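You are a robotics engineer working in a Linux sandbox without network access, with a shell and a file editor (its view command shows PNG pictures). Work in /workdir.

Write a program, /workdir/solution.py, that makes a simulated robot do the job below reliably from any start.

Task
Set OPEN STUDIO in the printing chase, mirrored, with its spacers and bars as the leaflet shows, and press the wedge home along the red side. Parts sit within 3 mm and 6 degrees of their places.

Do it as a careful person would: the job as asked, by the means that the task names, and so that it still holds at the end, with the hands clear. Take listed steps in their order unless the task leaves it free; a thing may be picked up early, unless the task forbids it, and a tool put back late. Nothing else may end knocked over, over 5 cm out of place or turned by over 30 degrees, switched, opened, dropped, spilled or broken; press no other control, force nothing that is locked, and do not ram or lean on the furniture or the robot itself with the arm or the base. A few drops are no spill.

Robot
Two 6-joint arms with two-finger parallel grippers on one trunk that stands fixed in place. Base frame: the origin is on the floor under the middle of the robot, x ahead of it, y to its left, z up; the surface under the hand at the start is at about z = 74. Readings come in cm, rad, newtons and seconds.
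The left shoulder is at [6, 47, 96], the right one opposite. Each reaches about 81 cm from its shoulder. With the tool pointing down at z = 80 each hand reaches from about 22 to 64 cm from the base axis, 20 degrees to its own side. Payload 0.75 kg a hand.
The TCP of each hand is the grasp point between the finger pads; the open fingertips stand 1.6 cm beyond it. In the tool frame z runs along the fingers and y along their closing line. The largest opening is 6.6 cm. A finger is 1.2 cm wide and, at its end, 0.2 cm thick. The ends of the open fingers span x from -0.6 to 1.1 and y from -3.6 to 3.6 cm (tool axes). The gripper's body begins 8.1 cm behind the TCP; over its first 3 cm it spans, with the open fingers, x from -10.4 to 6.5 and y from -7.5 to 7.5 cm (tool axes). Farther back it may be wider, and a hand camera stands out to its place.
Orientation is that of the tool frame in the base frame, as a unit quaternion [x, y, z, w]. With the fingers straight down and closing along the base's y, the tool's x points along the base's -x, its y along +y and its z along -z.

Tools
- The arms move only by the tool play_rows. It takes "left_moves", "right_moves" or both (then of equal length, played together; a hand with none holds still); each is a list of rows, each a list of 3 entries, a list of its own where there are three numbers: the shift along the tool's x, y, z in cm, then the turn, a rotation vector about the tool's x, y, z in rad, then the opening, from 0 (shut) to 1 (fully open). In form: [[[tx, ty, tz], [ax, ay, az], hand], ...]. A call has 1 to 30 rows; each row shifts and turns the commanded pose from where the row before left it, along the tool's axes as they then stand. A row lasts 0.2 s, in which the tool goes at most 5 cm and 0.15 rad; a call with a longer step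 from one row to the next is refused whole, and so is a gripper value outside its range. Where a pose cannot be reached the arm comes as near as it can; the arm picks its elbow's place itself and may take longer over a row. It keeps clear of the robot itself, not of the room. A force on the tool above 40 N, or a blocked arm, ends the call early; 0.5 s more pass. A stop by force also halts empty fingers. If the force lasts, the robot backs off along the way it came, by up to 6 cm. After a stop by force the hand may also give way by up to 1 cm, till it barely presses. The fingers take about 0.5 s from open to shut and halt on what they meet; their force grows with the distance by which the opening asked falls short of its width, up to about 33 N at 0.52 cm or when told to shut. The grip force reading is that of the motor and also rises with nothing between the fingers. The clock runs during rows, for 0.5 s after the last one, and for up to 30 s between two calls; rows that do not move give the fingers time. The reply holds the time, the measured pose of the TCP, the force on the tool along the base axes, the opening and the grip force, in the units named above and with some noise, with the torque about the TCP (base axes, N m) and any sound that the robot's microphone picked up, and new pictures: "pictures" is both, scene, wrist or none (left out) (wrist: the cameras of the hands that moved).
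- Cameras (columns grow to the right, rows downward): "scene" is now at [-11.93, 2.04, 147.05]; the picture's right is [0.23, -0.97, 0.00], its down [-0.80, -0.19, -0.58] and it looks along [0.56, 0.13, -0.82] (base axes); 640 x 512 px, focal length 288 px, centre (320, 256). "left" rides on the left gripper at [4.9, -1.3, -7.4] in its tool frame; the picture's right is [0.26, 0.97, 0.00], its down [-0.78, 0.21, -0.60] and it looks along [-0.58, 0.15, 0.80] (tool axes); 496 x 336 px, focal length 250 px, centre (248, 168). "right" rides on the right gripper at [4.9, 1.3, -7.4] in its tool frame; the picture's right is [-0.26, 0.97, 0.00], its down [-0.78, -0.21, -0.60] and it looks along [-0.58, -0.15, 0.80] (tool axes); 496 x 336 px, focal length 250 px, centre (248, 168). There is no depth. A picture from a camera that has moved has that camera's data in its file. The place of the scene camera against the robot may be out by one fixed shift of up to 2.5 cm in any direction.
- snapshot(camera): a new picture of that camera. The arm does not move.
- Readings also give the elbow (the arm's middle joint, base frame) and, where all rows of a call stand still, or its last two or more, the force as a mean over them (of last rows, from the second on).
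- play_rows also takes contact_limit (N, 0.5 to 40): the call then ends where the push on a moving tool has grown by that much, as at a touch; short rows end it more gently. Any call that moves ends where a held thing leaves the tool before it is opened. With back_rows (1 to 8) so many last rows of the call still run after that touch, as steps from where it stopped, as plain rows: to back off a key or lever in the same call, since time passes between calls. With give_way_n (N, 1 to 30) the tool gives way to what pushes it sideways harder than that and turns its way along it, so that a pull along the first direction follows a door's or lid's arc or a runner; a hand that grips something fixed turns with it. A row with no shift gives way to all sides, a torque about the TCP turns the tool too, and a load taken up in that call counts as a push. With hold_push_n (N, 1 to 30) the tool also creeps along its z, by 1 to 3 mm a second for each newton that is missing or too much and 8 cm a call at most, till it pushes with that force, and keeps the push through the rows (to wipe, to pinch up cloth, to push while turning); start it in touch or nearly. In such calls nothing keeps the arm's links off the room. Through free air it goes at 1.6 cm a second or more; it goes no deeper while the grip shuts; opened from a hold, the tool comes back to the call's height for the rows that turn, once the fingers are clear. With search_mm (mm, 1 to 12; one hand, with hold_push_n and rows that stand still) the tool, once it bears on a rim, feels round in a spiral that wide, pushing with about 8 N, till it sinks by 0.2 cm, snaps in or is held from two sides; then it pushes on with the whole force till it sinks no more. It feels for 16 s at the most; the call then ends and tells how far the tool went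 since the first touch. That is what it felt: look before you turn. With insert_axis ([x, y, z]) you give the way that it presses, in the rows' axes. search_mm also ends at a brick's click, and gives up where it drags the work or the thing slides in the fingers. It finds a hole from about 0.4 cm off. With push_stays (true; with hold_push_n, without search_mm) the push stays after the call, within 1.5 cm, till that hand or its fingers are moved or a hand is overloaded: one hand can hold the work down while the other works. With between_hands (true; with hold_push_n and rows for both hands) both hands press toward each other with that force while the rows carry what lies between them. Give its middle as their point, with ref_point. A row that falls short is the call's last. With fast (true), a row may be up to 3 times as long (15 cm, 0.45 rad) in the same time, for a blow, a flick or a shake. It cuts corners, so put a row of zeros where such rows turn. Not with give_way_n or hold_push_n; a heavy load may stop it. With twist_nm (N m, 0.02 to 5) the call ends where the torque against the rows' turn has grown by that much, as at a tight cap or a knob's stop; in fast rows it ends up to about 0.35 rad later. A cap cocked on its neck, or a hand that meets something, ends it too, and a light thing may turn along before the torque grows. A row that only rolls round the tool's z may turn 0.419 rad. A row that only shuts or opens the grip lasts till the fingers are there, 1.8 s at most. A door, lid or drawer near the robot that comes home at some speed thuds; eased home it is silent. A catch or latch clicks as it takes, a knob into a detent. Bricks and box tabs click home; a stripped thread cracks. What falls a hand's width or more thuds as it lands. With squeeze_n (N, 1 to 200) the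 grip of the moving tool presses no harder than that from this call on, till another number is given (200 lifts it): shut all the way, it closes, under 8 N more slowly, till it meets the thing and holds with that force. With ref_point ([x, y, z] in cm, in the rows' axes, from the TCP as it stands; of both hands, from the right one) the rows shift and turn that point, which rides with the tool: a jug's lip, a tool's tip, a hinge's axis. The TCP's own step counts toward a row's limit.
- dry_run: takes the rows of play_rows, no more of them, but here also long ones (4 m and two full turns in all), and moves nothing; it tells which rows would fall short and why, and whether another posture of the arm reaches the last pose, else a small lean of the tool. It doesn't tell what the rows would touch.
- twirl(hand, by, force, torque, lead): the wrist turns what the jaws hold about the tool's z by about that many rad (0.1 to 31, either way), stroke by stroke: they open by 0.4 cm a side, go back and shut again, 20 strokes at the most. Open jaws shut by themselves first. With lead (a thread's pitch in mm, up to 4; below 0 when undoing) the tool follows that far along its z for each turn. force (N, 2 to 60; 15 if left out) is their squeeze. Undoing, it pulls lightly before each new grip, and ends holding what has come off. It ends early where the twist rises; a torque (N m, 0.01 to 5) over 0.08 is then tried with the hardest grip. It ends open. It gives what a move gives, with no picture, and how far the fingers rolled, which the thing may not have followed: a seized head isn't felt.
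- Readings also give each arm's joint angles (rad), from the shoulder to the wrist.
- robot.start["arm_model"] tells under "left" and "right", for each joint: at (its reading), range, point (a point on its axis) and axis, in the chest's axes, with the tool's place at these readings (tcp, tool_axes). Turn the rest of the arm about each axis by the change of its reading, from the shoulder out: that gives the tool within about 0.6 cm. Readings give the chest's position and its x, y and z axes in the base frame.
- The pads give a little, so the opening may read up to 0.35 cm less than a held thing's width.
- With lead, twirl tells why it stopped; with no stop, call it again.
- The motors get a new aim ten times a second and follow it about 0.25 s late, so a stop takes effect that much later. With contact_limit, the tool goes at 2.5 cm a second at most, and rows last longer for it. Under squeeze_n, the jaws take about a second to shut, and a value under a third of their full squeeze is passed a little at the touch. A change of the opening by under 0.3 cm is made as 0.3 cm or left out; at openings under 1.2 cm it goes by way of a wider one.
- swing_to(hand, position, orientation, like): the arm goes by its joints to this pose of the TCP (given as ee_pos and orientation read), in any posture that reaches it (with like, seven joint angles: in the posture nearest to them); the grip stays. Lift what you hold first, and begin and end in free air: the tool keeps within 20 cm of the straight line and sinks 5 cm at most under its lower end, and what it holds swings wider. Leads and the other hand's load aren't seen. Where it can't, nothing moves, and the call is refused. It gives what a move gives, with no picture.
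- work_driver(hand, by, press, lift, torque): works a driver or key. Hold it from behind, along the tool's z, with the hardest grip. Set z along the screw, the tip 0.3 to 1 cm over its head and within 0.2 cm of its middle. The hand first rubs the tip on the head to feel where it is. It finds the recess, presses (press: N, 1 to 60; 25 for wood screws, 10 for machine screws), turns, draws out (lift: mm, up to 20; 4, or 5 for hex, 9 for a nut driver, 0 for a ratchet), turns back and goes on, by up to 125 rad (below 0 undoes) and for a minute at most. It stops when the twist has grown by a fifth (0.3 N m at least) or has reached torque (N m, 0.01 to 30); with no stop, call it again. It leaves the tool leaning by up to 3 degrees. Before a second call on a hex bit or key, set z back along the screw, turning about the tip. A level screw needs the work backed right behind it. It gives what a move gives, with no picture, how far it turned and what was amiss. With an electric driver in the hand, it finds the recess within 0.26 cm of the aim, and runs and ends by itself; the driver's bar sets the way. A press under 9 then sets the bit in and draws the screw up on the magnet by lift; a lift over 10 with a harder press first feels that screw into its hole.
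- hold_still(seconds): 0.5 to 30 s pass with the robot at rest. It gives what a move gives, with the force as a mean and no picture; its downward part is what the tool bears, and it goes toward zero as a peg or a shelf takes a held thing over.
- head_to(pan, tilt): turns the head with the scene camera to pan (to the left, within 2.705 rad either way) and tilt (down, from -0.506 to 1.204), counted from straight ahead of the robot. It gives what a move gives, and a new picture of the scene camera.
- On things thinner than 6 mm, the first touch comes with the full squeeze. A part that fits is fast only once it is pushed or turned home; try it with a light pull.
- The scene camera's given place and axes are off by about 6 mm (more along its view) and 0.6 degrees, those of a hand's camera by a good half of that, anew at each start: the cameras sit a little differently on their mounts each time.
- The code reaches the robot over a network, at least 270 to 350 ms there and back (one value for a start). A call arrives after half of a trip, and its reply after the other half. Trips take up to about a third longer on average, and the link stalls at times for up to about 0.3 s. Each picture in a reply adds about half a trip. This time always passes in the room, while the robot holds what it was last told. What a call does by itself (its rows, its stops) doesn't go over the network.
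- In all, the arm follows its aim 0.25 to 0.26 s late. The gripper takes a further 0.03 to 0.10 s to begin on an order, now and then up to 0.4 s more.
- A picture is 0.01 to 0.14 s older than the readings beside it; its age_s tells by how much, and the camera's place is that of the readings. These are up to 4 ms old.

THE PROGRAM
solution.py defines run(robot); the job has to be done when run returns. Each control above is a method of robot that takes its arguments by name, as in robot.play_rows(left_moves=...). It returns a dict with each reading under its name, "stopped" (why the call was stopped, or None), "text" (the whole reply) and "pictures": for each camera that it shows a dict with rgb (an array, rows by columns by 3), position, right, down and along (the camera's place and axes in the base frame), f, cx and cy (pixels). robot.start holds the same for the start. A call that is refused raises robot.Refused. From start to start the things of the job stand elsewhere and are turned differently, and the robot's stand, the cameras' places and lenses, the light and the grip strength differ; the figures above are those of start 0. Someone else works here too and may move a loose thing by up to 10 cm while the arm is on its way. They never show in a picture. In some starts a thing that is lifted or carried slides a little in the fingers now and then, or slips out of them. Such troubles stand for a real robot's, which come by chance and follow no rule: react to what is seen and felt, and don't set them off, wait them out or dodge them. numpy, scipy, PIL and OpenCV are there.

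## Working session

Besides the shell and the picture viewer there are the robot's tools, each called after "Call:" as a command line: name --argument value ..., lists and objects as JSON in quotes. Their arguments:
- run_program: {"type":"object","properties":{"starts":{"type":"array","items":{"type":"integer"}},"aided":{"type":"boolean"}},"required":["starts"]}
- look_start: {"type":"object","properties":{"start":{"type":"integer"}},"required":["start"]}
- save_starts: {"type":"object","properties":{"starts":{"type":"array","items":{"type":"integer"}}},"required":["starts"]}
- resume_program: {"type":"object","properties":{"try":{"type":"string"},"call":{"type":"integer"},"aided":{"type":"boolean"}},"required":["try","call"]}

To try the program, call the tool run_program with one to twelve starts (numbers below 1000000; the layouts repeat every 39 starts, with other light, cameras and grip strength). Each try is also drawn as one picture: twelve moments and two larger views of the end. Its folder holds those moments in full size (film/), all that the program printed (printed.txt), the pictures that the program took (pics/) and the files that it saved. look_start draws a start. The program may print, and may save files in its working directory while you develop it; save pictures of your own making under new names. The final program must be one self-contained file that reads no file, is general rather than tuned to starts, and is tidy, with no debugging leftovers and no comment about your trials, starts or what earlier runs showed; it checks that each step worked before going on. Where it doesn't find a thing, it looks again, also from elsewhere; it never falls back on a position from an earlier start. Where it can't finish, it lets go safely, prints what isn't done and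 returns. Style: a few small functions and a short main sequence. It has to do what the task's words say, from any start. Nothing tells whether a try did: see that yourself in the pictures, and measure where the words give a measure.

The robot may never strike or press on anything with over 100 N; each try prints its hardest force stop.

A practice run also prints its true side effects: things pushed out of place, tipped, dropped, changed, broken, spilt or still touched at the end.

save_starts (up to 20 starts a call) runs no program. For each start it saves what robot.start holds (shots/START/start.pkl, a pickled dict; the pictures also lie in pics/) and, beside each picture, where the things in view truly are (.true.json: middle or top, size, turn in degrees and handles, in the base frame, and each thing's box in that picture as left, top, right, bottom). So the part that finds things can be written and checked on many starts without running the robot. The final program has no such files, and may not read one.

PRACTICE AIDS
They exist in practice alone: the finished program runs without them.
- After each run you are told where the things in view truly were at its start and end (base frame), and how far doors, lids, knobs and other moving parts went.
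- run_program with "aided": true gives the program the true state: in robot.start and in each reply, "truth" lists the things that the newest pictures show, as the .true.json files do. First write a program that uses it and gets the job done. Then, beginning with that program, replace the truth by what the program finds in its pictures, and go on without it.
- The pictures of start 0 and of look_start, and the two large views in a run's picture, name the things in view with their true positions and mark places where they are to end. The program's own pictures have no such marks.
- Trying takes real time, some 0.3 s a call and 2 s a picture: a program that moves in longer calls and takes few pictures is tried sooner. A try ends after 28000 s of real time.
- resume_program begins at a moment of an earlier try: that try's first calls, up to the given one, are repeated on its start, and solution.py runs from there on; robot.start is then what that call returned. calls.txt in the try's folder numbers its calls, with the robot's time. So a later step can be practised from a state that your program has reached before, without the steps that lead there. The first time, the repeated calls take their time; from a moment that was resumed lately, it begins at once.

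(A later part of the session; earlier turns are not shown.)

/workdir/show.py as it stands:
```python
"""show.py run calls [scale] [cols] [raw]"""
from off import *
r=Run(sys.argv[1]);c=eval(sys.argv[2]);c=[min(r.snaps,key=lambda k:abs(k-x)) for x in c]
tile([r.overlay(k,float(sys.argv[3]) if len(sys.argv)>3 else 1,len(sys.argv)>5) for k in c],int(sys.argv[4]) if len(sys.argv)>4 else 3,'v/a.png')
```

View /workdir/runs/044_start101/film.png

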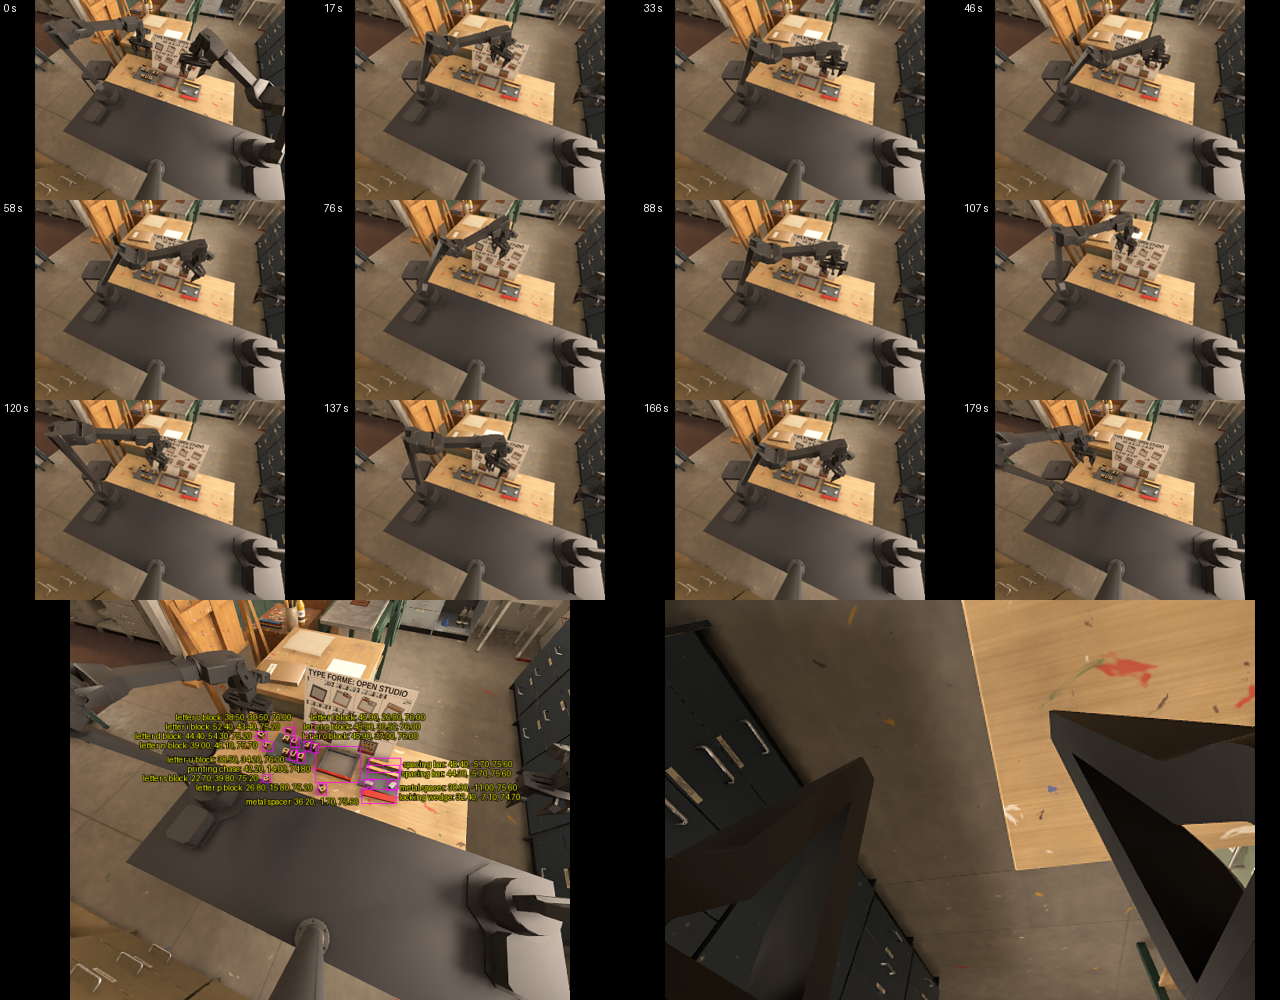

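```bash
cd /workdir && cat src/p3_vision.py
```

```text
# ---------------------------------------------------------------- fitting shapes to a picture

@dataclass
class Match:
    pose: np.ndarray
    score: float            # share of the visible edges that the picture bears out
    count: int              # edge points in view
    weight: np.ndarray      # information matrix of a twist of the pose
    pull: np.ndarray        # gradient that goes with it


class Picture:
    """A hand camera's picture, with the camera's pose and the pixels that the fingers leave clear."""

    def __init__(self, data, pose):
        self.pose, self.focal = pose, data["f"]
        self.centre = np.array([data["cx"], data["cy"]]) - 0.5
        self.image = cv2.GaussianBlur(np.float32(data["rgb"]), (0, 0), 0.6)
        self.log = np.log(self.image + 20)
        self.clear = np.zeros(self.image.shape[:2], np.float32)
        self.clear[3:-3, 3:-3] = 1
        self.colours, self.slopes = {"light": self.log[..., 0].copy()}, {}

    @property
    def eye(self):
        return self.pose[:3, 3]

    def project(self, points):
        local = (points - self.eye) @ self.pose[:3, :3]
        return local[..., :2] / np.maximum(local[..., 2:], 0.2) * self.focal + self.centre

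    def sample(self, layer, pixels):
        flat = np.float32(np.clip(pixels, -9, 9999))[(None,) * (3 - pixels.ndim)]
        values = cv2.remap(layer, flat, None, cv2.INTER_LINEAR) if flat.size else np.zeros(0)
        return values.reshape(pixels.shape[:-1] + layer.shape[2:])

    def mask_fingers(self, hand_pose, width):
        """Take the pixels that the fingers cover out of the clear ones."""
        knuckle = [(x, y, z) for x, z in ((-2, -4), (2.0, -3.8), (2.4, -4.4), (2.7, -7)) for y in (0.6, 2.9)]
        for part in (finger_section(0) + finger_section(8), knuckle):
            for points in both_fingers(part, width):
                hull = cv2.convexHull(np.int32(np.round(self.project(apply(hand_pose, points)))))
                cv2.fillConvexPoly(self.clear, hull, 0)
        self.clear = cv2.erode(self.clear, np.ones((7, 7)))

    def table_shades(self):
        """The log colour of the bare table, in a list that is empty if too little of it shows."""
        points = grid(range(30, 58), range(-36, 46), (TABLE,))
        shades = self.sample(self.log, self.project(points[self.sees(points, Solids([]))]))
        if len(shades) < 200:
            return []
        red, green, blue = shades.T
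        warm = (red - blue > 0.3) & (red - green < 0.45) & (red > np.median(red))
        return [np.median(shades[warm], 0)] if warm.sum() > 50 else []

    def sort_colours(self, table):
        """Rate each pixel for the colours of the things, against the log colour of the table."""
        red, green, blue = np.moveaxis(self.log - table, -1, 0)

        def ramp(value, low, high):
            return np.float32(np.clip((value - low) / (high - low), 0, 1))
        reddish, grey = ramp(red - green, 0.15, 0.4), ramp(blue - red, 0.1, 0.4) * ramp(red - green, 0.15, 0)
        self.colours |= {"red": reddish, "grey": grey, "frame": grey + 2 * reddish,
                         "steel": 1.3 * ramp(blue, -0.45, 0.65) * ramp(blue - red, 0.05, 0.3),
                         "paper": ramp(blue - red, 0, 0.3),
                         "wood": ramp(red, -0.7, 0.3) * ramp(blue - red, 0.3, 0.1) * ramp(red - green, 0.35, 0.2),
                         "brown": ramp(red - green, 0.07, 0.15) * ramp(red - green, 0.45, 0.3) * ramp(red, -0.9, -0.5),
                         "dark": ramp(red, -0.25, -0.55) * ramp(red - green, 0.45, 0.3)}

    def slope(self, colour, blur):
        """Gradient of a colour's layer, scaled so that a step of one gives one."""
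        if (colour, blur) not in self.slopes:
            soft = cv2.GaussianBlur(self.colours[colour], (0, 0), blur)
            self.slopes[colour, blur] = np.dstack(np.gradient(soft)[::-1]) * 2.5 * np.hypot(blur, 1)
        return self.slopes[colour, blur]

    def sees(self, points, solids):
        """Which points lie in the clear part of the picture with none of the solids in front."""
        seen = self.sample(self.clear, self.project(points)) > 0.99
        seen[seen] = ~solids.hide(self.eye, points[seen])
        return seen


class Solids:
    """The boxes of some shapes at their poses, for tests of sight and of clearance."""

    def __init__(self, placed):
        boxes = [(inv(pose), box) for shape, pose in placed for box in shape.boxes]
        self.frames = np.array([frame for frame, _ in boxes]).reshape(-1, 4, 4)
        self.low, self.high = np.array([box for _, box in boxes]).reshape(-1, 2, 1, 3).swapaxes(0, 1)

    def hide(self, eye, points):
        """Which of the points a box hides from the eye."""
        origin = apply(self.frames, eye[None])
        rays = apply(self.frames, points) - origin + 1e-9
        a, b = (self.low + 0.03 - origin) / rays, (self.high - 0.03 - origin) / rays
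        enter, leave = np.minimum(a, b).max(2), np.maximum(a, b).min(2)
        return ((enter < leave) & (enter < 1) & (leave > 0)).any(0)

    def distance(self, points):
        """Distance of each point from the nearest box; below zero inside one."""
        local = apply(self.frames, points)
        beyond = np.maximum(self.low - local, local - self.high)
        return (norm(np.maximum(beyond, 0), axis=2) + np.minimum(beyond.max(2), 0)).min(0, initial=99)


def edge_points(picture, shape, pose, others, spacing=4):
    """Visible points on a shape's edges, in its own frame, with their edges' directions and tones."""
    sight = apply(inv(pose), picture.eye) - shape.start
    left, right = (sight * shape.left).sum(1), (sight * shape.right).sum(1)
    tone = shape.tone * (right < 0)
    if shape.colour_at(pose) in LIT:
        tone = 1.0 * (shape.left @ pose[2, :3] > 0.7) - (shape.right @ pose[2, :3] > 0.7)
    used = (left > np.maximum(right, 0)) & ((shape.tone >= 0) | (right < 0) | (tone != 0))
    start, span, tone = shape.start[used], (shape.end - shape.start)[used], tone[used]
    length = norm(picture.project(apply(pose, start + span)) - picture.project(apply(pose, start)), axis=1)
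    counts = np.where(length > 3, np.clip((length - 2) // spacing, 1, 24), 0).astype(int)
    edge = np.repeat(np.arange(len(counts)), counts)
    along = (np.arange(len(edge)) - (np.cumsum(counts) - counts)[edge] + 1) / (counts[edge] + 1)
    points = start[edge] + along[:, None] * span[edge]
    seen = picture.sees(apply(pose, points), Solids(others + [(shape, pose)]))
    return points[seen], span[edge][seen], tone[edge][seen]


def edge_pixels(picture, pose, points, spans):
    """Pixels of edge points, and unit normals there that point to the left of the edges."""
    pixels = picture.project(apply(pose, points))
    along = picture.project(apply(pose, points + 0.01 * spans)) - pixels
    return pixels, along[:, ::-1] * (1, -1) / (norm(along, axis=1, keepdims=True) + 1e-9)


def edge_offsets(picture, pixels, normals, tones, reach):
    """Distance along each normal to the likeliest sharp edge in the picture, and that edge's strength."""
    steps = np.arange(-reach - 3.5, reach + 3.6, 0.5)
    line = pixels[:, None] + steps[:, None] * normals[:, None]
    aside = (normals[:, ::-1] * (1.2, -1.2))[:, None]
    profile = sum(picture.sample(picture.image, line + k * aside) for k in (-1, 0, 1)) / 3
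    change = profile[:, 2:] - profile[:, :-2]
    slope = norm(change, axis=2) * (change.sum(2) * tones[:, None] >= 0)
    before, peak, after = slope[:, 4:-6], slope[:, 5:-5], slope[:, 6:-4]
    sharpness = peak - np.minimum(slope[:, :-10], slope[:, 10:])
    strength = np.minimum(sharpness / (norm(profile[:, 6:-6], axis=2) + 40) / 0.06, 1)
    strength *= (peak > before) & (peak >= after) & (strength > 0.25)
    offset = (steps[6:-6] + 0.25 * (before - after) / np.minimum(before - 2 * peak + after, -1e-6)) * (strength > 0)
    best = np.arange(len(pixels)), (strength * np.exp(-1.4 * (offset / reach) ** 2)).argmax(1)
    return offset[best], strength[best]


def edge_jacobian(picture, pose, points, normals):
    """Shift of each edge point along its normal, in pixels, for a twist of the pose."""
    arms = points @ pose[:3, :3].T
    local = (arms + pose[:3, 3] - picture.eye) @ picture.pose[:3, :3]
    slope = np.c_[normals, -(normals * local[:, :2]).sum(1) / local[:, 2]] * picture.focal / local[:, 2:]
    slope = slope @ picture.pose[:3, :3].T
    return np.c_[slope, np.cross(arms, slope)]


def point_shares(spans):
    """Weights for edge points by which the short edges of a long thing have a say, too."""
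    shares = 1 / np.sqrt((spans[:, None] == spans).all(2).sum(1))
    return shares / shares.sum()


def outline_rating(picture, shape, poses, points, spans, tones, blur):
    """How well the steps in a shape's colour follow its outline, for each of several poses."""
    normals = np.float32(edge_pixels(picture, poses[0], points, spans)[1] * tones[:, None])
    pixels = np.clip(picture.project(apply(poses, points)) + 0.5, 0, np.array(picture.clear.shape[::-1]) - 1)
    column, row = np.moveaxis(pixels.astype(int), -1, 0)
    steps = (picture.slope(shape.colour_at(poses[0]), blur)[row, column] * normals).sum(2)
    return np.where(picture.clear[row, column], np.tanh(steps / 0.45), 0.15) @ point_shares(spans)


def outline_points(picture, shape, pose, others):
    """Up to a hundred edge points at which the shape's colour steps."""
    points, spans, tones = edge_points(picture, shape, pose, others, 5)
    chosen = np.nonzero(tones)[0]
    chosen = chosen[::1 + len(chosen) // 100]
    return points[chosen], spans[chosen], tones[chosen]


def coarse_search(picture, shape, guess, spread, others):
    """The pose, drawn with the given covariance, whose outline lies best on the picture's colours."""
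    root, draws = np.linalg.cholesky(spread), np.zeros((1, 6))
    for scale, count in ((1.2, 900), (0.5, 40), (0.25, 30), (0.12, 30), (0.06, 20)):
        best = nudged(guess, root @ draws[0])
        points, spans, tones = outline_points(picture, shape, best, others)
        if len(points) < 6:
            break
        slopes = edge_jacobian(picture, best, points, edge_pixels(picture, best, points, spans)[1]) @ root
        blur = np.clip(2 ** np.round(np.log2(0.4 * scale * norm(slopes, axis=1).mean())), 1, 8)
        draws = np.r_[draws, np.repeat(draws, count, 0) + RANDOM.normal(0, scale, (count * len(draws), 6))]
        rating = outline_rating(picture, shape, nudged(guess, draws @ root.T), points, spans, tones, blur)
        draws = draws[np.argsort(0.004 * (draws ** 2).sum(1) - rating)[:10]]
    return nudged(guess, root @ draws[0])


def fit(picture, shape, guess, spread, others=(), search=True, start=None):
    """Fit a shape's edges to the picture, from a guess of its pose with the given covariance.

    A seventh unknown takes up how far blur makes the bright side of each edge swell.
    """
    others, prior = list(others), np.diag([0, 0, 0, 0, 0, 0, 0.3 ** -2])
    prior[:6, :6] = inv(spread)
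    pose = coarse_search(picture, shape, guess, spread, others) if search else guess if start is None else start
    for reach in (3, 3, 2, 2):
        points, spans, tones = edge_points(picture, shape, pose, others)
        if len(points) < 8:
            return Match(guess, 0.0, len(points), np.zeros((6, 6)), np.zeros(6))
        pixels, normals = edge_pixels(picture, pose, points, spans)
        offsets, strengths = edge_offsets(picture, pixels, normals, tones * (shape.colour_at(pose) == "light"), reach)
        slopes = np.c_[edge_jacobian(picture, pose, points, normals), tones]
        away, rest = np.r_[twist_between(guess, pose), 0], offsets
        for _ in range(4):
            trust = strengths / (1 + (rest / (0.3 * reach)) ** 2) * 4 / (1 + len(points) / 60)
            weight = slopes.T @ (slopes * trust[:, None])
            step = np.linalg.solve(weight + prior, slopes.T @ (trust * offsets) - prior @ away)
            rest = offsets - slopes @ step
        pose = nudged(pose, step[:6])
    score = point_shares(spans) @ (np.minimum(2 * strengths, 1) * np.exp(-(rest / 1.1) ** 4))
    weight = weight[:6, :6] - np.outer(weight[6, :6], weight[6, :6]) / (weight[6, 6] + prior[6, 6])
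    return Match(pose, score, len(points), weight, slopes[:, :6].T @ (trust * rest))


def glyph_likeness(picture, shape, pose, others=()):
    """Correlation of a letter's face with the picture; None if it is no letter or too little of the face shows."""
    if shape.glyph is None:
        return None
    rows, columns = shape.glyph.shape
    cells = grid(np.arange(rows) - (rows - 1) / 2, np.arange(columns) - (columns - 1) / 2)[:, ::-1] * PIXEL
    points, sight = apply(pose, np.c_[cells, np.full(len(cells), FACE)]), picture.eye - pose[:3, 3]
    seen = picture.sees(points, Solids(others))
    if seen.mean() < 0.55 or sight @ pose[:3, 2] < 0.4 * norm(sight):
        return None
    shades = picture.sample(picture.image, picture.project(points[seen]))[:, 0]
    return np.corrcoef(shades + RANDOM.normal(0, 2, len(shades)), shape.glyph.ravel()[seen])[0, 1]


def colour_likeness(picture, shape, pose, others=()):
    """How much of its colour a thing's visible surface has; fairly much if too little of it shows."""
    steps = (-0.7, -0.35, 0, 0.35, 0.7)
    faces = np.vstack([np.roll(grid(steps, steps, (-1, 1)), k, 1) for k in range(3)])
    colour = {"light": "dark", "frame": "red"}.get(shape.colour_at(pose), shape.colour_at(pose))
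    if colour in LIT:
        faces = faces[np.trunc(faces) @ pose[2, :3] > 0.5]
    if shape.colour == "frame":
        faces = grid(steps, (-0.92,), (1,))
    points = apply(pose, faces[(faces[:, 2] < 1) | (shape.glyph is None)] * shape.half)
    points = points[picture.sees(points, Solids(list(others) + [(shape, pose)]))]
    if len(points) < 3 or colour == "paper":
        return 0.7
    return min(picture.sample(picture.colours[colour], picture.project(points)).mean() / 0.45, 1)


def belief(picture, shape, match, others):
    """How well a match is borne out by the edges, the glyph and the colour together, from 0 to 1."""
    outline = outline_points(picture, shape, match.pose, list(others))
    if match.count < 12 or len(outline[0]) < 4:
        return 0.0
    likeness = glyph_likeness(picture, shape, match.pose, others)
    if likeness is not None:
        return min(match.score + 0.15, 2 * likeness - 0.85)
    contrast = min(outline_rating(picture, shape, match.pose[None], *outline, 1)[0] / 0.75, 1)
    colour = colour_likeness(picture, shape, match.pose, others)
    return min((match.score + contrast) * (colour + 1) / 4, 0.6 + match.count / 80)


# ---------------------------------------------------------------- spotting things anywhere in a picture

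def top_views(picture, layer, centre, reach, cell, angles):
    """A level square round the centre as seen from above, turned by each angle, with its frame."""
    size = int(2 * reach / cell)
    camera = np.array([[picture.focal, 0, picture.centre[0]], [0, picture.focal, picture.centre[1]], Z])
    for angle in angles:
        frame = shift(centre) @ turn(Z, angle) @ shift(-reach, -reach, 0)
        warp = camera @ (inv(picture.pose) @ frame)[:3, [0, 1, 3]] * (cell, cell, 1)
        yield frame, cv2.warpPerspective(layer, warp, (size, size), flags=cv2.INTER_LINEAR | cv2.WARP_INVERSE_MAP)


def peaks(rating, least, count=12):
    rows, columns = np.nonzero((rating > least) & (rating == cv2.dilate(rating, np.ones((5, 5)))))
    best = np.argsort(-rating[rows, columns])[:count]
    return zip(rating[rows, columns][best], np.c_[columns, rows][best])


def best_apart(spots, apart, count):
    """The best of the spots (rating, kind, pose), no two of them close together."""
    kept = []
    for spot in sorted(spots, key=lambda spot: -spot[0]):
        if len(kept) < count and all(norm(spot[2][:2, 3] - other[2][:2, 3]) > apart for other in kept):
            kept.append(spot)
    return kept


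def spot_letters(picture, centre, reach):
    """Likely upright letters, by the correlation of their faces with top views."""
    spots, layer = [], np.dstack([picture.image[..., 0], picture.colours["dark"] * picture.clear, picture.clear])
    level = (*centre[:2], TABLE + MAT_HEIGHT / 2 + 2 * FACE)
    for frame, view in top_views(picture, layer, level, reach, PIXEL, rad(np.arange(0, 180, 10))):
        dark, clear = (cv2.blur(view[..., k], (15, 21), anchor=(0, 0)) for k in (1, 2))
        shades, gate = view[..., 0].copy(), (dark > 0.08) & (dark < 0.8) & (clear > 0.85)
        for kind in LETTER_WIDTH:
            glyph = SHAPES[kind].glyph
            for flip in range(2 // len(SHAPES[kind].alike)):
                rating = cv2.matchTemplate(shades, np.rot90(glyph, 2 * flip).copy(), cv2.TM_CCOEFF_NORMED)
                for value, cell in peaks(rating * gate[:len(rating), :rating.shape[1]], 0.5):
                    middle = (cell + (np.array(glyph.shape[::-1]) - 1) / 2) * PIXEL
                    spots.append((value, kind, frame @ shift(*middle, -FACE) @ turn(Z, np.pi * flip)))
    return best_apart(spots, 1.8, 18)


def spot_boxes(picture, kind, rest, centre, reach):
    """Likely places of a box-like thing that rests in a given way, by the steps in its colour round its top."""
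    shape, spots = SHAPES[kind], []
    half = np.abs(rest[:3, :3]) @ shape.half
    cell, colour = max(0.17, half[:2].max() / 24), shape.colour_at(rest)
    a, b = np.round(half[:2] / cell).astype(int)
    level = (*centre[:2], TABLE + 2 * half[2] + (MAT_HEIGHT / 2 if shape.radius < 8 else 0))
    layer = np.dstack([picture.colours[colour], picture.clear])
    layer = cv2.GaussianBlur(layer, (0, 0), max(0.3, 0.6 * cell * picture.focal / norm(picture.eye - level)))
    slack = np.ones((2 * int((0.35 if colour in LIT else 0.75) / cell) + 1,) * 2)
    for frame, view in top_views(picture, layer, level, reach, cell, rad(np.arange(0, 180, 5 if a + b > 24 else 10))):
        clear, rating = view[..., 1] > 0.9, 0
        for axis, window, offset in ((0, (2 * a - 1, 1), b), (1, (1, 2 * b - 1), a)):
            for sign in (1, -1):
                steps = np.where(clear, np.tanh(sign * np.gradient(view[..., 0], axis=axis) / 0.18), 0.2)
                rating += np.roll(cv2.dilate(cv2.blur(steps, window), slack), sign * offset, axis) / 4
        filling = cv2.blur(np.where(clear, view[..., 0], 0.25), (2 * a - 1, 2 * b - 1))
        rating = cv2.GaussianBlur(np.float32(rating * np.minimum(filling / 0.5, 1)), (0, 0), len(slack) / 3)
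        spots += [(value, kind, frame @ shift(*(spot * cell), -half[2]) @ rest) for value, spot in peaks(rating, 0.25)]
    return best_apart(spots, 1.0, 3 if shape.radius > 8 else 6)


def spotting_spread(picture, shape, pose):
    """Covariance of a pose that comes from a top view: sure across the line of sight only."""
    sight, spread = pose[:3, 3] - picture.eye, np.zeros((6, 6))
    loose = 0.3 if shape.colour == "grey" else 1
    spread[:3, :3] = np.diag([1, 1, loose ** 4]) * (0.1 + 0.045 * shape.radius) ** 2
    spread[:3, :3] += np.outer(sight, sight) * (0.025 * loose) ** 2
    angles = np.minimum(0.5 / np.maximum(np.roll(shape.half, 1), np.roll(shape.half, 2)), 0.2)
    squeeze = np.diag([loose, loose, 0.6]) @ pose[:3, :3] * angles
    spread[3:, 3:] = squeeze @ squeeze.T
    return spread


def readings(kind, pose):
    """The kinds and poses that a thing could be mistaken for."""
    shape = SHAPES[kind]
    if shape.glyph is not None and pose[2, 2] > 0.7:
        return [(other, pose @ flip) for other in LETTER_WIDTH
                for flip in (UPRIGHT, HALF_TURN)[:2 // len(SHAPES[other].alike)]]
    if kind == "wedge" and abs(pose[2, 2]) > 0.7:
        return [(kind, pose), (kind, pose @ turn(X, np.pi))]
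    if kind == "spacer" and abs(pose[2, 1]) > 0.7:      # a lying one looks so when half of it is hidden
        top = shift(0.8 * Y * np.sign(pose[2, 1]))
        return [(kind, pose @ top @ roll @ inv(top)) for roll in [UPRIGHT] + QUARTER_TURNS]
    if kind in ("chase", "wedge") or shape.glyph is not None:
        return [(kind, pose), (kind, pose @ turn(np.eye(3)[np.abs(pose[2, :3]).argmax()], np.pi))]
    return [(kind, pose)]


def recognise(picture, kind, pose, others, search=True):
    """Fit the likeliest readings of a spot; gives the belief, kind and match of the best one."""
    def likeness(kind, pose):
        return glyph_likeness(picture, SHAPES[kind], pose, others)
    shape, results = SHAPES[kind], []
    spread = spotting_spread(picture, shape, pose)
    if search:
        pose = fit(picture, shape, pose, spread, others).pose
    choices = readings(kind, pose)
    search = len(choices) > 1 and kind in ("chase", "spacer")
    if kind in LETTER_WIDTH:
        choices = sorted(choices, key=lambda choice: -(likeness(*choice) or 0))[:3]
    for kind, pose in choices:
        match = fit(picture, SHAPES[kind], pose, spread, others, search)
        results.append((belief(picture, SHAPES[kind], match, others), kind, match))
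    return max(results, key=lambda result: result[0] + 2 * (likeness(result[1], result[2].pose) or 0.9))
```

```bash
cd /workdir && cat src/p4_world.py; cat off.py; python3 show.py 044_start101 "[1,4,6,10,12,14]" 1 3 raw
```

```text
# ---------------------------------------------------------------- the world: arm errors and things in one filter

STOCK = dict.fromkeys(SHAPES, 1) | {"O": 2, "spacer": 2, "bar": 2}
SURE = 0.88                                                 # belief that leaves no doubt of what a thing is
SLOTS = 32                                                  # things that the filter has room for
LETTERS = tuple("OPENSTUDI")
PARTS = ("spacer", "bar", "wedge")
BOARDS = ("letter board", "bar board")
SCENERY = ("leaflet", *BOARDS)
FLAT_KINDS = ("chase", *SCENERY)
ARM_ERRORS = np.repeat([0.045, 0.01, 0.6, 0.01, 0.3, 0.012, 0.12, 0.005], [6, 4, 3, 3, 3, 3, 3, 3])
SLID = np.array([0.3, 0.3, 0.002, 0.0002, 0.0002, 0.05])    # deviations of a thing that was pushed on its base
TUMBLED = np.array([0.4, 0.4, 0.3, 0.15, 0.15, 0.15])       # and of one that may have tipped as well


class Thing:
    def __init__(self, kind, pose, slot):
        self.kind, self.pose, self.slot = kind, pose, slot
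        self.cells = slice(56 + 6 * slot, 62 + 6 * slot)
        self.flat = kind in FLAT_KINDS      # known to lie flat on what is under it
        self.seen = -1                      # number of the last picture that showed it
        self.misses = 0                     # pictures since then that should have shown it
        self.sightings = 0
        self.rating = 0                     # the best belief that a picture gave it
        self.detail = 0                     # pixels a cm in the best picture that told what it is
        self.failures = []                  # poses of a hand that could not take it
        self.held = self.placed = self.inspected = self.gauged = self.staged = self.cramped = self.pressed = False

    @property
    def shape(self):
        return SHAPES[self.kind]

    @property
    def sure(self):
        confirmed = self.rating > SURE and not self.misses and (self.inspected or not self.fallen)
        return self.held or self.kind == "leaflet" or confirmed

    @property
    def fallen(self):
        return self.shape.colour_at(self.pose) == "brown"

    @property
    def upright(self):
        return self.pose[2, 2] > 0.75

    @property
    def position(self):
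        return self.pose[:3, 3]


class World:
    """A Kalman filter over the errors of both arms (28 numbers each) and the poses of all things."""

    def __init__(self, robot):
        self.robot, self.errors, self.things, self.count = robot, np.zeros(56), [], 0
        self.covariance = np.diag(np.r_[ARM_ERRORS, ARM_ERRORS, np.zeros(6 * SLOTS)] ** 2)
        self.home = None                    # where the chase stood
        self.forme = []                     # the parts in the chase, in the order of setting
        self.snapped = False                # whether the wedge was heard to go home
        self.focus = None                   # the thing that was last to be moved
        self.hands = [Hand(self, name) for name in SIDES]

    @property
    def chase(self):
        return self.all("chase")[0]

    def lacks(self, kind):
        return len([thing for thing in self.all(kind) if thing.sure]) < STOCK[kind]

    def shown(self, kind):
        """Whether the last picture showed a thing of this kind."""
        return any(thing.seen == self.count for thing in self.all(kind))

    def all(self, kind):
        """The things of a kind, the surest first."""
        things = [thing for thing in self.things if thing.kind == kind]
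        return sorted(things, key=lambda thing: (thing.misses, not thing.sure, -thing.rating))

    def loose(self):
        """The parts that are still to be set."""
        return [thing for thing in self.things if thing.kind in LETTERS + PARTS and not thing.placed]

    def in_chase(self, thing):
        return (np.abs(apply(inv(self.chase.pose), thing.position)[:2]) < INNER + 1.5).all()

    def placed(self, *without):
        return [(thing.shape, thing.pose) for thing in self.things if thing not in without]

    def add(self, kind, pose, deviations):
        slot = min(set(range(len(self.things) + 1)) - {thing.slot for thing in self.things})
        self.things.append(Thing(kind, pose, slot))
        self.reset(self.things[-1], pose, deviations)
        return self.things[-1]

    def reset(self, thing, pose, deviations):
        """Start a thing afresh at a pose, with nothing that ties it to the rest of the state."""
        thing.pose = max(pose @ thing.shape.alike, key=lambda pose: round(pose[2, 2], 3))
        thing.flat, thing.gauged, thing.misses, thing.sightings = thing.kind in FLAT_KINDS, False, 0, 0
        self.covariance[thing.cells] = self.covariance[:, thing.cells] = 0
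        self.loosen(thing, deviations)

    def lodge(self, thing, seat):
        """A part has been put at about this pose in the chase, and shares the chase's uncertainty from now on."""
        chase, tie = self.chase, np.eye(len(self.covariance))
        poses = chase.pose @ seat @ thing.shape.alike
        thing.pose = min(poses, key=lambda pose: norm(twist_between(thing.pose, pose)[3:]))
        thing.flat, thing.placed, thing.misses = True, True, 0
        tie[thing.cells] = lever(thing.position - chase.position) @ tie[chase.cells]
        self.covariance = tie @ self.covariance @ tie.T
        self.loosen(thing, (0.2, 0.2, 0.04, 0.004, 0.004, 0.1 / thing.shape.radius))

    def loosen(self, thing, deviations):
        self.covariance[thing.cells, thing.cells] += np.diag(np.square(deviations))

    def slide_chase(self, pose, deviation):
        """The chase has been pushed to about this pose, with all that is in it."""
        chase, slopes = self.chase, np.zeros((len(self.covariance), 6))
        motion, deviations = pose @ inv(chase.pose), SLID * (1, 1, 0, 0, 0, 0.5) * deviation / 0.3
        for thing in self.things:
            if thing is chase or thing.placed:
                thing.pose = motion @ thing.pose
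                slopes[thing.cells] = lever(thing.position - pose[:3, 3]) * deviations
                self.loosen(thing, SLID * 0.3 * thing.placed)
        self.covariance += slopes @ slopes.T

    def correct(self, slopes, residual, noise):
        """One Kalman update."""
        gain = self.covariance @ slopes.T @ inv(slopes @ self.covariance @ slopes.T + noise)
        keep, step = np.eye(len(gain)) - gain @ slopes, gain @ residual
        self.covariance = keep @ self.covariance @ keep.T + gain @ noise @ gain.T
        self.errors += step[:56]
        for thing in self.things:
            thing.pose = nudged(thing.pose, step[thing.cells])

    def drift(self, hand, travel):
        """Let the part of an arm's error that no model explains change with the joints' travel."""
        cells, kept = slice(hand.cells.stop - 6, hand.cells.stop), np.exp(-travel - 0.01)
        self.errors[cells] *= kept
        self.covariance[cells] *= kept
        self.covariance[:, cells] *= kept
        self.covariance[cells, cells] += np.diag(ARM_ERRORS[-6:] ** 2) * (1 - kept ** 2)

    def view_slopes(self, hand, thing):
        """How a thing's pose, as the hand's camera sees it, depends on the state; and its covariance."""
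        slopes = np.zeros((6, len(self.covariance)))
        slopes[:, thing.cells] = np.eye(6)
        slopes[:, hand.cells] = -lever(thing.position - hand.pose[:3, 3]) @ hand.error_slopes()
        return slopes, slopes @ self.covariance @ slopes.T + 1e-9 * np.eye(6)

    def absorb(self, hand, picture, thing, match, rating):
        """Take a match into the filter.  A thing that is not where it was has been moved."""
        slopes, spread = self.view_slopes(hand, thing)
        noise = inv(match.weight + np.diag([0.1, 0.1, 0.1, 1, 1, 1]))
        pose = min(match.pose @ thing.shape.alike, key=lambda pose: norm(twist_between(thing.pose, pose)[3:]))
        residual = twist_between(thing.pose, pose) + noise @ match.pull
        noise = noise * np.interp(match.score, (0.5, 0.8), (9, 1)) + np.diag(np.repeat([0.02, 0.003], 3) ** 2)
        if thing.kind in SCENERY:       # their outlines are too often hidden to be trusted far
            noise = noise + np.diag([0.4, 0.4, 3, 0.3, 0.3, 0.03]) ** 2
        surprise = residual @ inv(spread + noise) @ residual
        if surprise > 25:
            slide = np.abs(residual) * (SLID > 0.01)
            only_slid = residual @ inv(spread + noise + np.diag(slide ** 2)) @ residual < 25
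            thing.flat &= thing.kind in FLAT_KINDS or only_slid
            self.loosen(thing, slide if thing.flat else np.abs(residual) + TUMBLED)
        note("absorb", thing, match, rating, surprise)
        self.correct(slopes, residual, noise)
        thing.seen, thing.misses, thing.sightings = self.count, 0, thing.sightings + 1
        thing.rating = max(thing.rating, rating)
        self.flatten(thing)
        picture.pose = hand.pose @ hand.mount

    def ground(self, position):
        """Height of what a part at this position would lie on."""
        for thing in self.things:
            inside = np.abs(apply(inv(thing.pose), position)[:2])
            if thing.kind == "chase" and (inside < INNER).all():
                return thing.position[2] + FLOOR
            if thing.kind in BOARDS and (inside < thing.shape.half[:2]).all():
                return TABLE + MAT_HEIGHT
        return TABLE

    def flatten(self, thing):
        """Once a thing is clearly lying flat, hold its height and tilt to that."""
        level = levelled(thing.pose)
        level[2, 3] = self.ground(thing.position) + thing.shape.height(level)
        residual, slopes = twist_between(thing.pose, level)[2:5], np.eye(len(self.covariance))[thing.cells][2:5]
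        spread = slopes @ self.covariance @ slopes.T + np.diag([0.06, 0.006, 0.006]) ** 2
        sure = thing.sightings > 1 and (spread.diagonal() < (0.04, 0.002, 0.002)).all()
        if sure and not thing.flat and residual @ inv(spread) @ residual < 9:
            self.correct(slopes, residual, np.diag([0.03, 0.002, 0.002]) ** 2)
            thing.flat = True

    def expected(self, hand, picture, thing):
        """Match of a known thing where it should be, with its belief and the share of it in view."""
        others, distance = self.placed(thing), norm(thing.position - picture.eye)
        in_view = picture.sees(apply(thing.pose, thing.shape.corners * 0.9), Solids(others)).mean()
        spread = self.view_slopes(hand, thing)[1]
        blur = np.sqrt(spread.diagonal() @ np.repeat([1, thing.shape.radius ** 2], 3)) * picture.focal / distance
        if blur > 30 + thing.shape.radius or (thing.shape.radius < 4 and (in_view < 0.3 or distance > 40)):
            return None, 0, 0
        match = fit(picture, thing.shape, thing.pose, spread, others, search=blur > 3)
        if match.count < (45 if thing.kind == "chase" else 25 if thing.kind in BOARDS else 14):
            return None, 0, 0
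        return match, belief(picture, thing.shape, match, others), in_view

    def track(self, hand, picture, thing):
        """Look for a known thing where it should be, then a little farther round."""
        (match, rating, in_view), others = self.expected(hand, picture, thing), self.placed(thing)
        if match is None:
            return
        if rating < 0.75 and in_view > 0.45 and thing.kind not in SCENERY:
            spread = self.view_slopes(hand, thing)[1] + np.diag((SLID * 1.5 if thing.flat else TUMBLED) ** 2)
            second = fit(picture, thing.shape, thing.pose, spread, others)
            better = belief(picture, thing.shape, second, others)
            if better > max(rating + 0.12, 0.7) and not (thing.placed and sticks_in(thing.shape, second.pose, others)):
                match, rating = second, better
        if thing.kind not in FLAT_KINDS and not thing.placed and rating > 0.3:
            match, rating = self.reread(picture, thing, match, rating)
        known = thing.rating > SURE and match.count > 30 and match.score > (0.62 if thing.kind == "chase" else 0.7)
        if known or (rating > 0.62 and match.score > 0.5):
            self.absorb(hand, picture, thing, match, rating)
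        elif in_view > 0.8 and norm(thing.position - picture.eye) < 32 and thing.kind not in SCENERY:
            thing.misses += 1
        note("track", thing, match, rating, in_view)

    def reread(self, picture, thing, match, rating):
        """Let the most detailed picture so far decide what a thing is and which way round it lies."""
        others = self.placed(thing)
        detail = detail_of(picture, thing.shape, match.pose, others)
        if detail > thing.detail:
            better, kind, other = recognise(picture, thing.kind, match.pose, others, search=False)
            if better > 0.74:
                thing.detail = detail
                turned = min(norm(twist_between(match.pose, pose)[3:]) for pose in other.pose @ thing.shape.alike) > 1
                if kind != thing.kind or turned:
                    note("reread", thing, kind, other, rating, better, detail)
                    thing.kind = kind
                    self.reset(thing, other.pose, TUMBLED * 3)
                    return other, better
        return match, rating

    def examine(self, thing, first, second):
        """Tell from pictures from two sides whether a part in the chase lies flat or is perched on an edge."""
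        shape, level, others = thing.shape, levelled(thing.pose), self.placed(thing)
        level[2, 3] = self.chase.position[2] + FLOOR + shape.height(level)

        def weigh(pose, lift, tilt):
            spread, scores = np.diag([0.25, 0.25, lift, tilt, tilt, 0.1 / shape.radius]) ** 2, []
            for picture in (first, second, first):
                match = fit(picture, shape, pose, spread, others, search=len(scores) < 2)
                pose, scores = match.pose, scores + [match.score]
                spread = inv(inv(spread) + match.weight) + np.diag(np.repeat([0.05, 0.005], 3)) ** 2
            return np.mean(scores[1:]), pose
        sides = [(level[:3, axis] * sign, 2 * shape.half[axis]) for axis in (0, 1) for sign in (1, -1)]
        perches = [nudged(level, np.r_[rise / 2 * Z, np.cross(way, Z) * min(rise / length, 0.6)])
                   for way, length in sides for rise in (0.7, 1.3)]
        flat, _ = weigh(level, 0.06, 0.01)
        perched, pose = max((weigh(pose, 0.1, 0.1 / shape.radius) for pose in perches), key=FIRST)
        note("!examine", thing, flat, perched, twist_between(level, pose))
        if perched > flat + 0.1:
            self.reset(thing, pose, TUMBLED * 0.5)
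        thing.misses = 2 * (max(flat, perched) < 0.62)

    def observe(self, hand, picture):
        """Track all known things in a picture, the best landmarks first."""
        def worth(thing):
            match, rating, _ = self.expected(hand, picture, thing)
            return min(rating, match.score) * match.count ** 0.15 if match and thing.kind not in SCENERY else 0
        due = [thing for thing in (self.things if hand.oriented else self.all("chase"))
               if not thing.held and thing.seen < self.count]
        for thing in sorted(due, key=worth, reverse=True):
            self.track(hand, picture, thing)
        if sum(thing.placed and thing.seen == self.count for thing in self.things) > 1:
            self.chase.seen = self.count        # it also shows by the parts in it
        self.forget()

    def forget(self):
        """Drop the things that no longer show, and more spacers, bars or wedges than there are."""
        surplus = [thing for kind in PARTS if not self.lacks(kind) for thing in self.all(kind)[STOCK[kind]:]]
        self.things = [thing for thing in self.things if thing.placed or thing.held or thing.kind == "chase"
                       or (thing.misses < 1 + 2 * (thing.rating > SURE) and thing not in surplus)]

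    def discover(self, hand, picture, spots):
        """Check spots against the picture, and take in the things that they turn out to be."""
        camera = picture.pose
        found = [recognise(picture, kind, pose, self.trusted(kind)) for _, kind, pose in spots
                 if not self.taken(picture, kind, pose)]
        for rating, kind, match in sorted(found, key=lambda result: -result[0]):
            match.pose = picture.pose @ inv(camera) @ match.pose
            plain = in_plain_view(picture, SHAPES[kind], match) and not self.taken(picture, kind, match.pose)
            note("found" if plain else "unfit", kind, match, rating)
            if plain and rating > (0.62 if kind in BOARDS else SURE if kind == "chase" else 0.74):
                self.adopt(hand, picture, kind, match, rating)
        self.forget()

    def trusted(self, kind):
        """Shapes and poses of the things that a new find of this kind must not clash with."""
        return [(thing.shape, thing.pose) for thing in self.things
                if thing.sure and not kind == thing.kind in FLAT_KINDS]

    def taken(self, picture, kind, pose):
        """Whether a thing of this kind at this pose would stick in others, or is explained by them."""
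        core, eye = apply(pose, grid(*[(-0.6, 0, 0.6)] * 3) * SHAPES[kind].half), picture.eye
        if kind in FLAT_KINDS:
            flat = [(thing.shape, thing.pose) for thing in self.things if kind != thing.kind in FLAT_KINDS]
            return (Solids(flat).distance(core) < 0.9).mean() > 0.1
        behind, others = eye + (core - eye) * (TABLE + 0.9 - eye[2]) / (core[:, 2:] - eye[2]), self.trusted(kind)
        return Solids(others).hide(eye, behind).mean() > 0.65 or sticks_in(SHAPES[kind], pose, others)

    def adopt(self, hand, picture, kind, match, rating):
        """A find takes the place of a doubtful thing there, or of a lost one of its kind, or is a new one."""
        pose, deviations, shape = match.pose, TUMBLED * 3, SHAPES[kind]
        if kind in FLAT_KINDS:
            pose, deviations = shift(*pose[:2, 3], TABLE + shape.half[2]) @ turn(Z, heading(pose)), SLID * 15
        if kind == "chase" and self.shown(kind):
            return
        rivals = [thing for thing in self.things if kind == thing.kind in BOARDS
                  or not (thing.sure or thing.kind in FLAT_KINDS or kind in FLAT_KINDS)
                  and Solids([(shape, pose)]).distance(apply(thing.pose, thing.shape.corners * 0.4)).min() < 0.3]
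        if any(thing.rating > rating and not thing.misses for thing in rivals):
            return
        self.things = [thing for thing in self.things if thing not in rivals]
        lost = [thing for thing in self.all(kind) if thing.misses or kind in FLAT_KINDS]
        if not lost and len(self.things) == SLOTS:
            return
        thing = lost[-1] if lost else self.add(kind, pose, deviations)
        if kind == "chase" and self.forme:
            self.slide_chase(pose, 1.5)
        elif kind not in FLAT_KINDS or norm(twist_between(thing.pose, pose) * (1, 1, 1, 9, 9, 9)) > 6:
            thing.placed = thing.inspected = thing.staged = False
            thing.detail = detail_of(picture, shape, match.pose, self.placed(thing))
            self.reset(thing, pose, deviations)
        self.absorb(hand, picture, thing, match, rating)


def detail_of(picture, shape, pose, others):
    """Pixels a cm on a thing's top, or on a letter's face or foot; less if that is seen aslant or in part."""
    sight, up = picture.eye - pose[:3, 3], Z if shape.glyph is None else pose[:3, 2]
    top = apply(pose, grid(*[(-0.9, 0, 0.9)] * 3) * shape.half)
    shown = picture.sees(top[np.argsort(-top[:, 2])[:9]], Solids(others)).mean()
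    return picture.focal * abs(sight @ up) / (sight @ sight) * shown ** 2


def sticks_in(shape, pose, others):
    core = apply(pose, grid(*[(-0.6, 0, 0.6)] * 3) * shape.half)
    return (Solids(others).distance(core + 0.3 * Z) < 0).mean() > 0.15


def levelled(pose):
    """The pose turned by the least angle that stands one of its axes upright."""
    axis = pose[:3, np.abs(pose[2, :3]).argmax()]
    spin = np.cross(axis * np.sign(axis[2]), Z)
    return nudged(pose, np.r_[0, 0, 0, spin * np.arcsin(min(norm(spin), 1)) / (norm(spin) + 1e-12)])


def in_plain_view(picture, shape, match):
    """Whether a find lies on the table and enough of it shows to tell what it is."""
    foot = match.pose[2, 3] - shape.height(match.pose) - TABLE
    level = np.abs(match.pose[2, :3]).max() > (0.93 if shape.colour_at(match.pose) == "brown" else 0.75)
    shown = picture.sees(apply(match.pose, grid(*[(-0.9, 0, 0.9)] * 3) * shape.half), Solids([])).mean()
    return shown > (0.5 if shape.colour == "grey" else 0.7) and (shape.radius > 8 or (-1 < foot < 1.9 and level))
"""offline helpers: exec the source parts, load recorded runs"""
import sys,glob,pickle,json,time,cv2,numpy as np
sys.path.insert(0,'/workdir');import build
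exec(compile(build.source()+open('/workdir/src/dev.py').read(),'sol','exec'))
def load(run):
    run=run if run.startswith('/') else '/workdir/runs/'+run
    calls=pickle.load(open(run+'/rec.pkl','rb'));files={n:sorted(glob.glob(f'{run}/pics/*_{n}.png'),key=lambda f:int(f.split('/')[-1].split('_')[0])) for n in ('left','right','scene')}
    for name,kw,r in calls:
        for n,p in r['pictures'].items():
            p['file']=files[n].pop(0)
    return calls
class Lazy(dict):
    def __missing__(s,k):
        if k=='rgb': return cv2.imread(s['file'])[...,::-1].copy()
        raise KeyError(k)
def reply(c):
    r=dict(c[2]);r['pictures']={n:Lazy(p) for n,p in r['pictures'].items()};return r
class Fake:
    def __init__(s,calls): s.start=reply(calls[0])
def draw(picture,placed,scale=2,colour=(0,255,0),base=None):
    im=base if base is not None else cv2.resize(np.uint8(np.clip(picture.image,0,255))[...,::-1],None,fx=scale,fy=scale,interpolation=cv2.INTER_CUBIC).copy()
    for k,(sh,pose) in enumerate(placed):
        pts,_,_=edge_points(picture,sh,pose,placed[:k]+placed[k+1:],3)
        for p in picture.project(apply(pose,pts)): cv2.circle(im,tuple(int(v) for v in (p+.5)*scale),1,colour,-1)
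    return im
def tile(ims,cols,path):
    ims=list(ims)+[ims[0]*0]*(-len(ims)%cols);cv2.imwrite(path,np.vstack([np.hstack(ims[i:i+cols]) for i in range(0,len(ims),cols)]))
def pictures(run):
    calls=load(run);robot=Fake(calls);world=World(robot);hands={h.name:h for h in world.hands};out=[]
    for n,h in hands.items(): h.study(robot.start['pictures'][n])
    for k,c in enumerate(calls):
        if not c[2]['pictures'] or k==0: continue
        r=reply(c);n=list(r['pictures'])[0];h=hands[n];h.read(r);p=h.study(r['pictures'][n])
        ray=p.pose[:3,:3]@(0,-.22,.975);p.aimed=p.eye+ray*(75-p.eye[2])/ray[2];out.append(p)
    return out
def zoom(p,shape,pose,others=(),size=380,raw=False):
    pts,sp,to=edge_points(p,shape,pose,list(others));px,nm=edge_pixels(p,pose,pts,sp);off,st=edge_offsets(p,px,nm,to,2)
    c=p.project(apply(pose,shape.corners));lo,hi=c.min(0),c.max(0);mid=(lo+hi)/2;s=size/((hi-lo).max()+14)
    A=np.array([[s,0,size/2-s*mid[0]],[0,s,size/2-s*mid[1]]]);im=cv2.warpAffine(np.uint8(np.clip(p.image,0,255))[...,::-1].copy(),A,(size,size),flags=cv2.INTER_CUBIC)
    if not raw:
        for q,o,t in zip(px,off,st): cv2.circle(im,tuple(int(round(v)) for v in A@np.r_[q,1]),1,(255,0,255) if t<.25 else (0,255,0) if abs(o)<.9 else (255,255,0),-1)
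    return im
class Run:
    def __init__(s,run):
        s.name=run;s.calls=load(run);s.snaps={n['call']:n for n in pickle.load(open(f'/workdir/runs/{run}/snaps.pkl','rb'))}
    def picture(s,call,before=False):
        n=s.snaps[call];hp=n['hand_before' if before else 'hand_pose'];p=Picture(reply(s.calls[call])['pictures'][n['hand']],hp@n['mount']);p.mask_fingers(hp,n['width']);p.sort_colours(n['wood']);return p
    def things(s,call,before=False):
        n=s.snaps[call];g=n['grasp_before' if before else 'grasp']
        return [(k,sl,(n['hand_before' if before else 'hand_pose']@g if h and g is not None else P),h,pl) for k,sl,P,h,pl in n['before' if before else 'things']]
    def overlay(s,call,scale=1,raw=False):
        p=s.picture(call);im=draw(p,[] if raw else [(SHAPES[k],P) for k,_,P,_,_ in s.things(call)],scale);cv2.putText(im,str(call),(4,14),0,.5,(0,255,255),1);return im
def world_at(run,call):
    C=pickle.load(open(f'/workdir/runs/{run}/rec.pkl','rb'));K=pickle.load(open(f'/workdir/runs/{run}/checks.pkl','rb'))
    class R: start=C[call][2]
    return restore(R,K[call])
```

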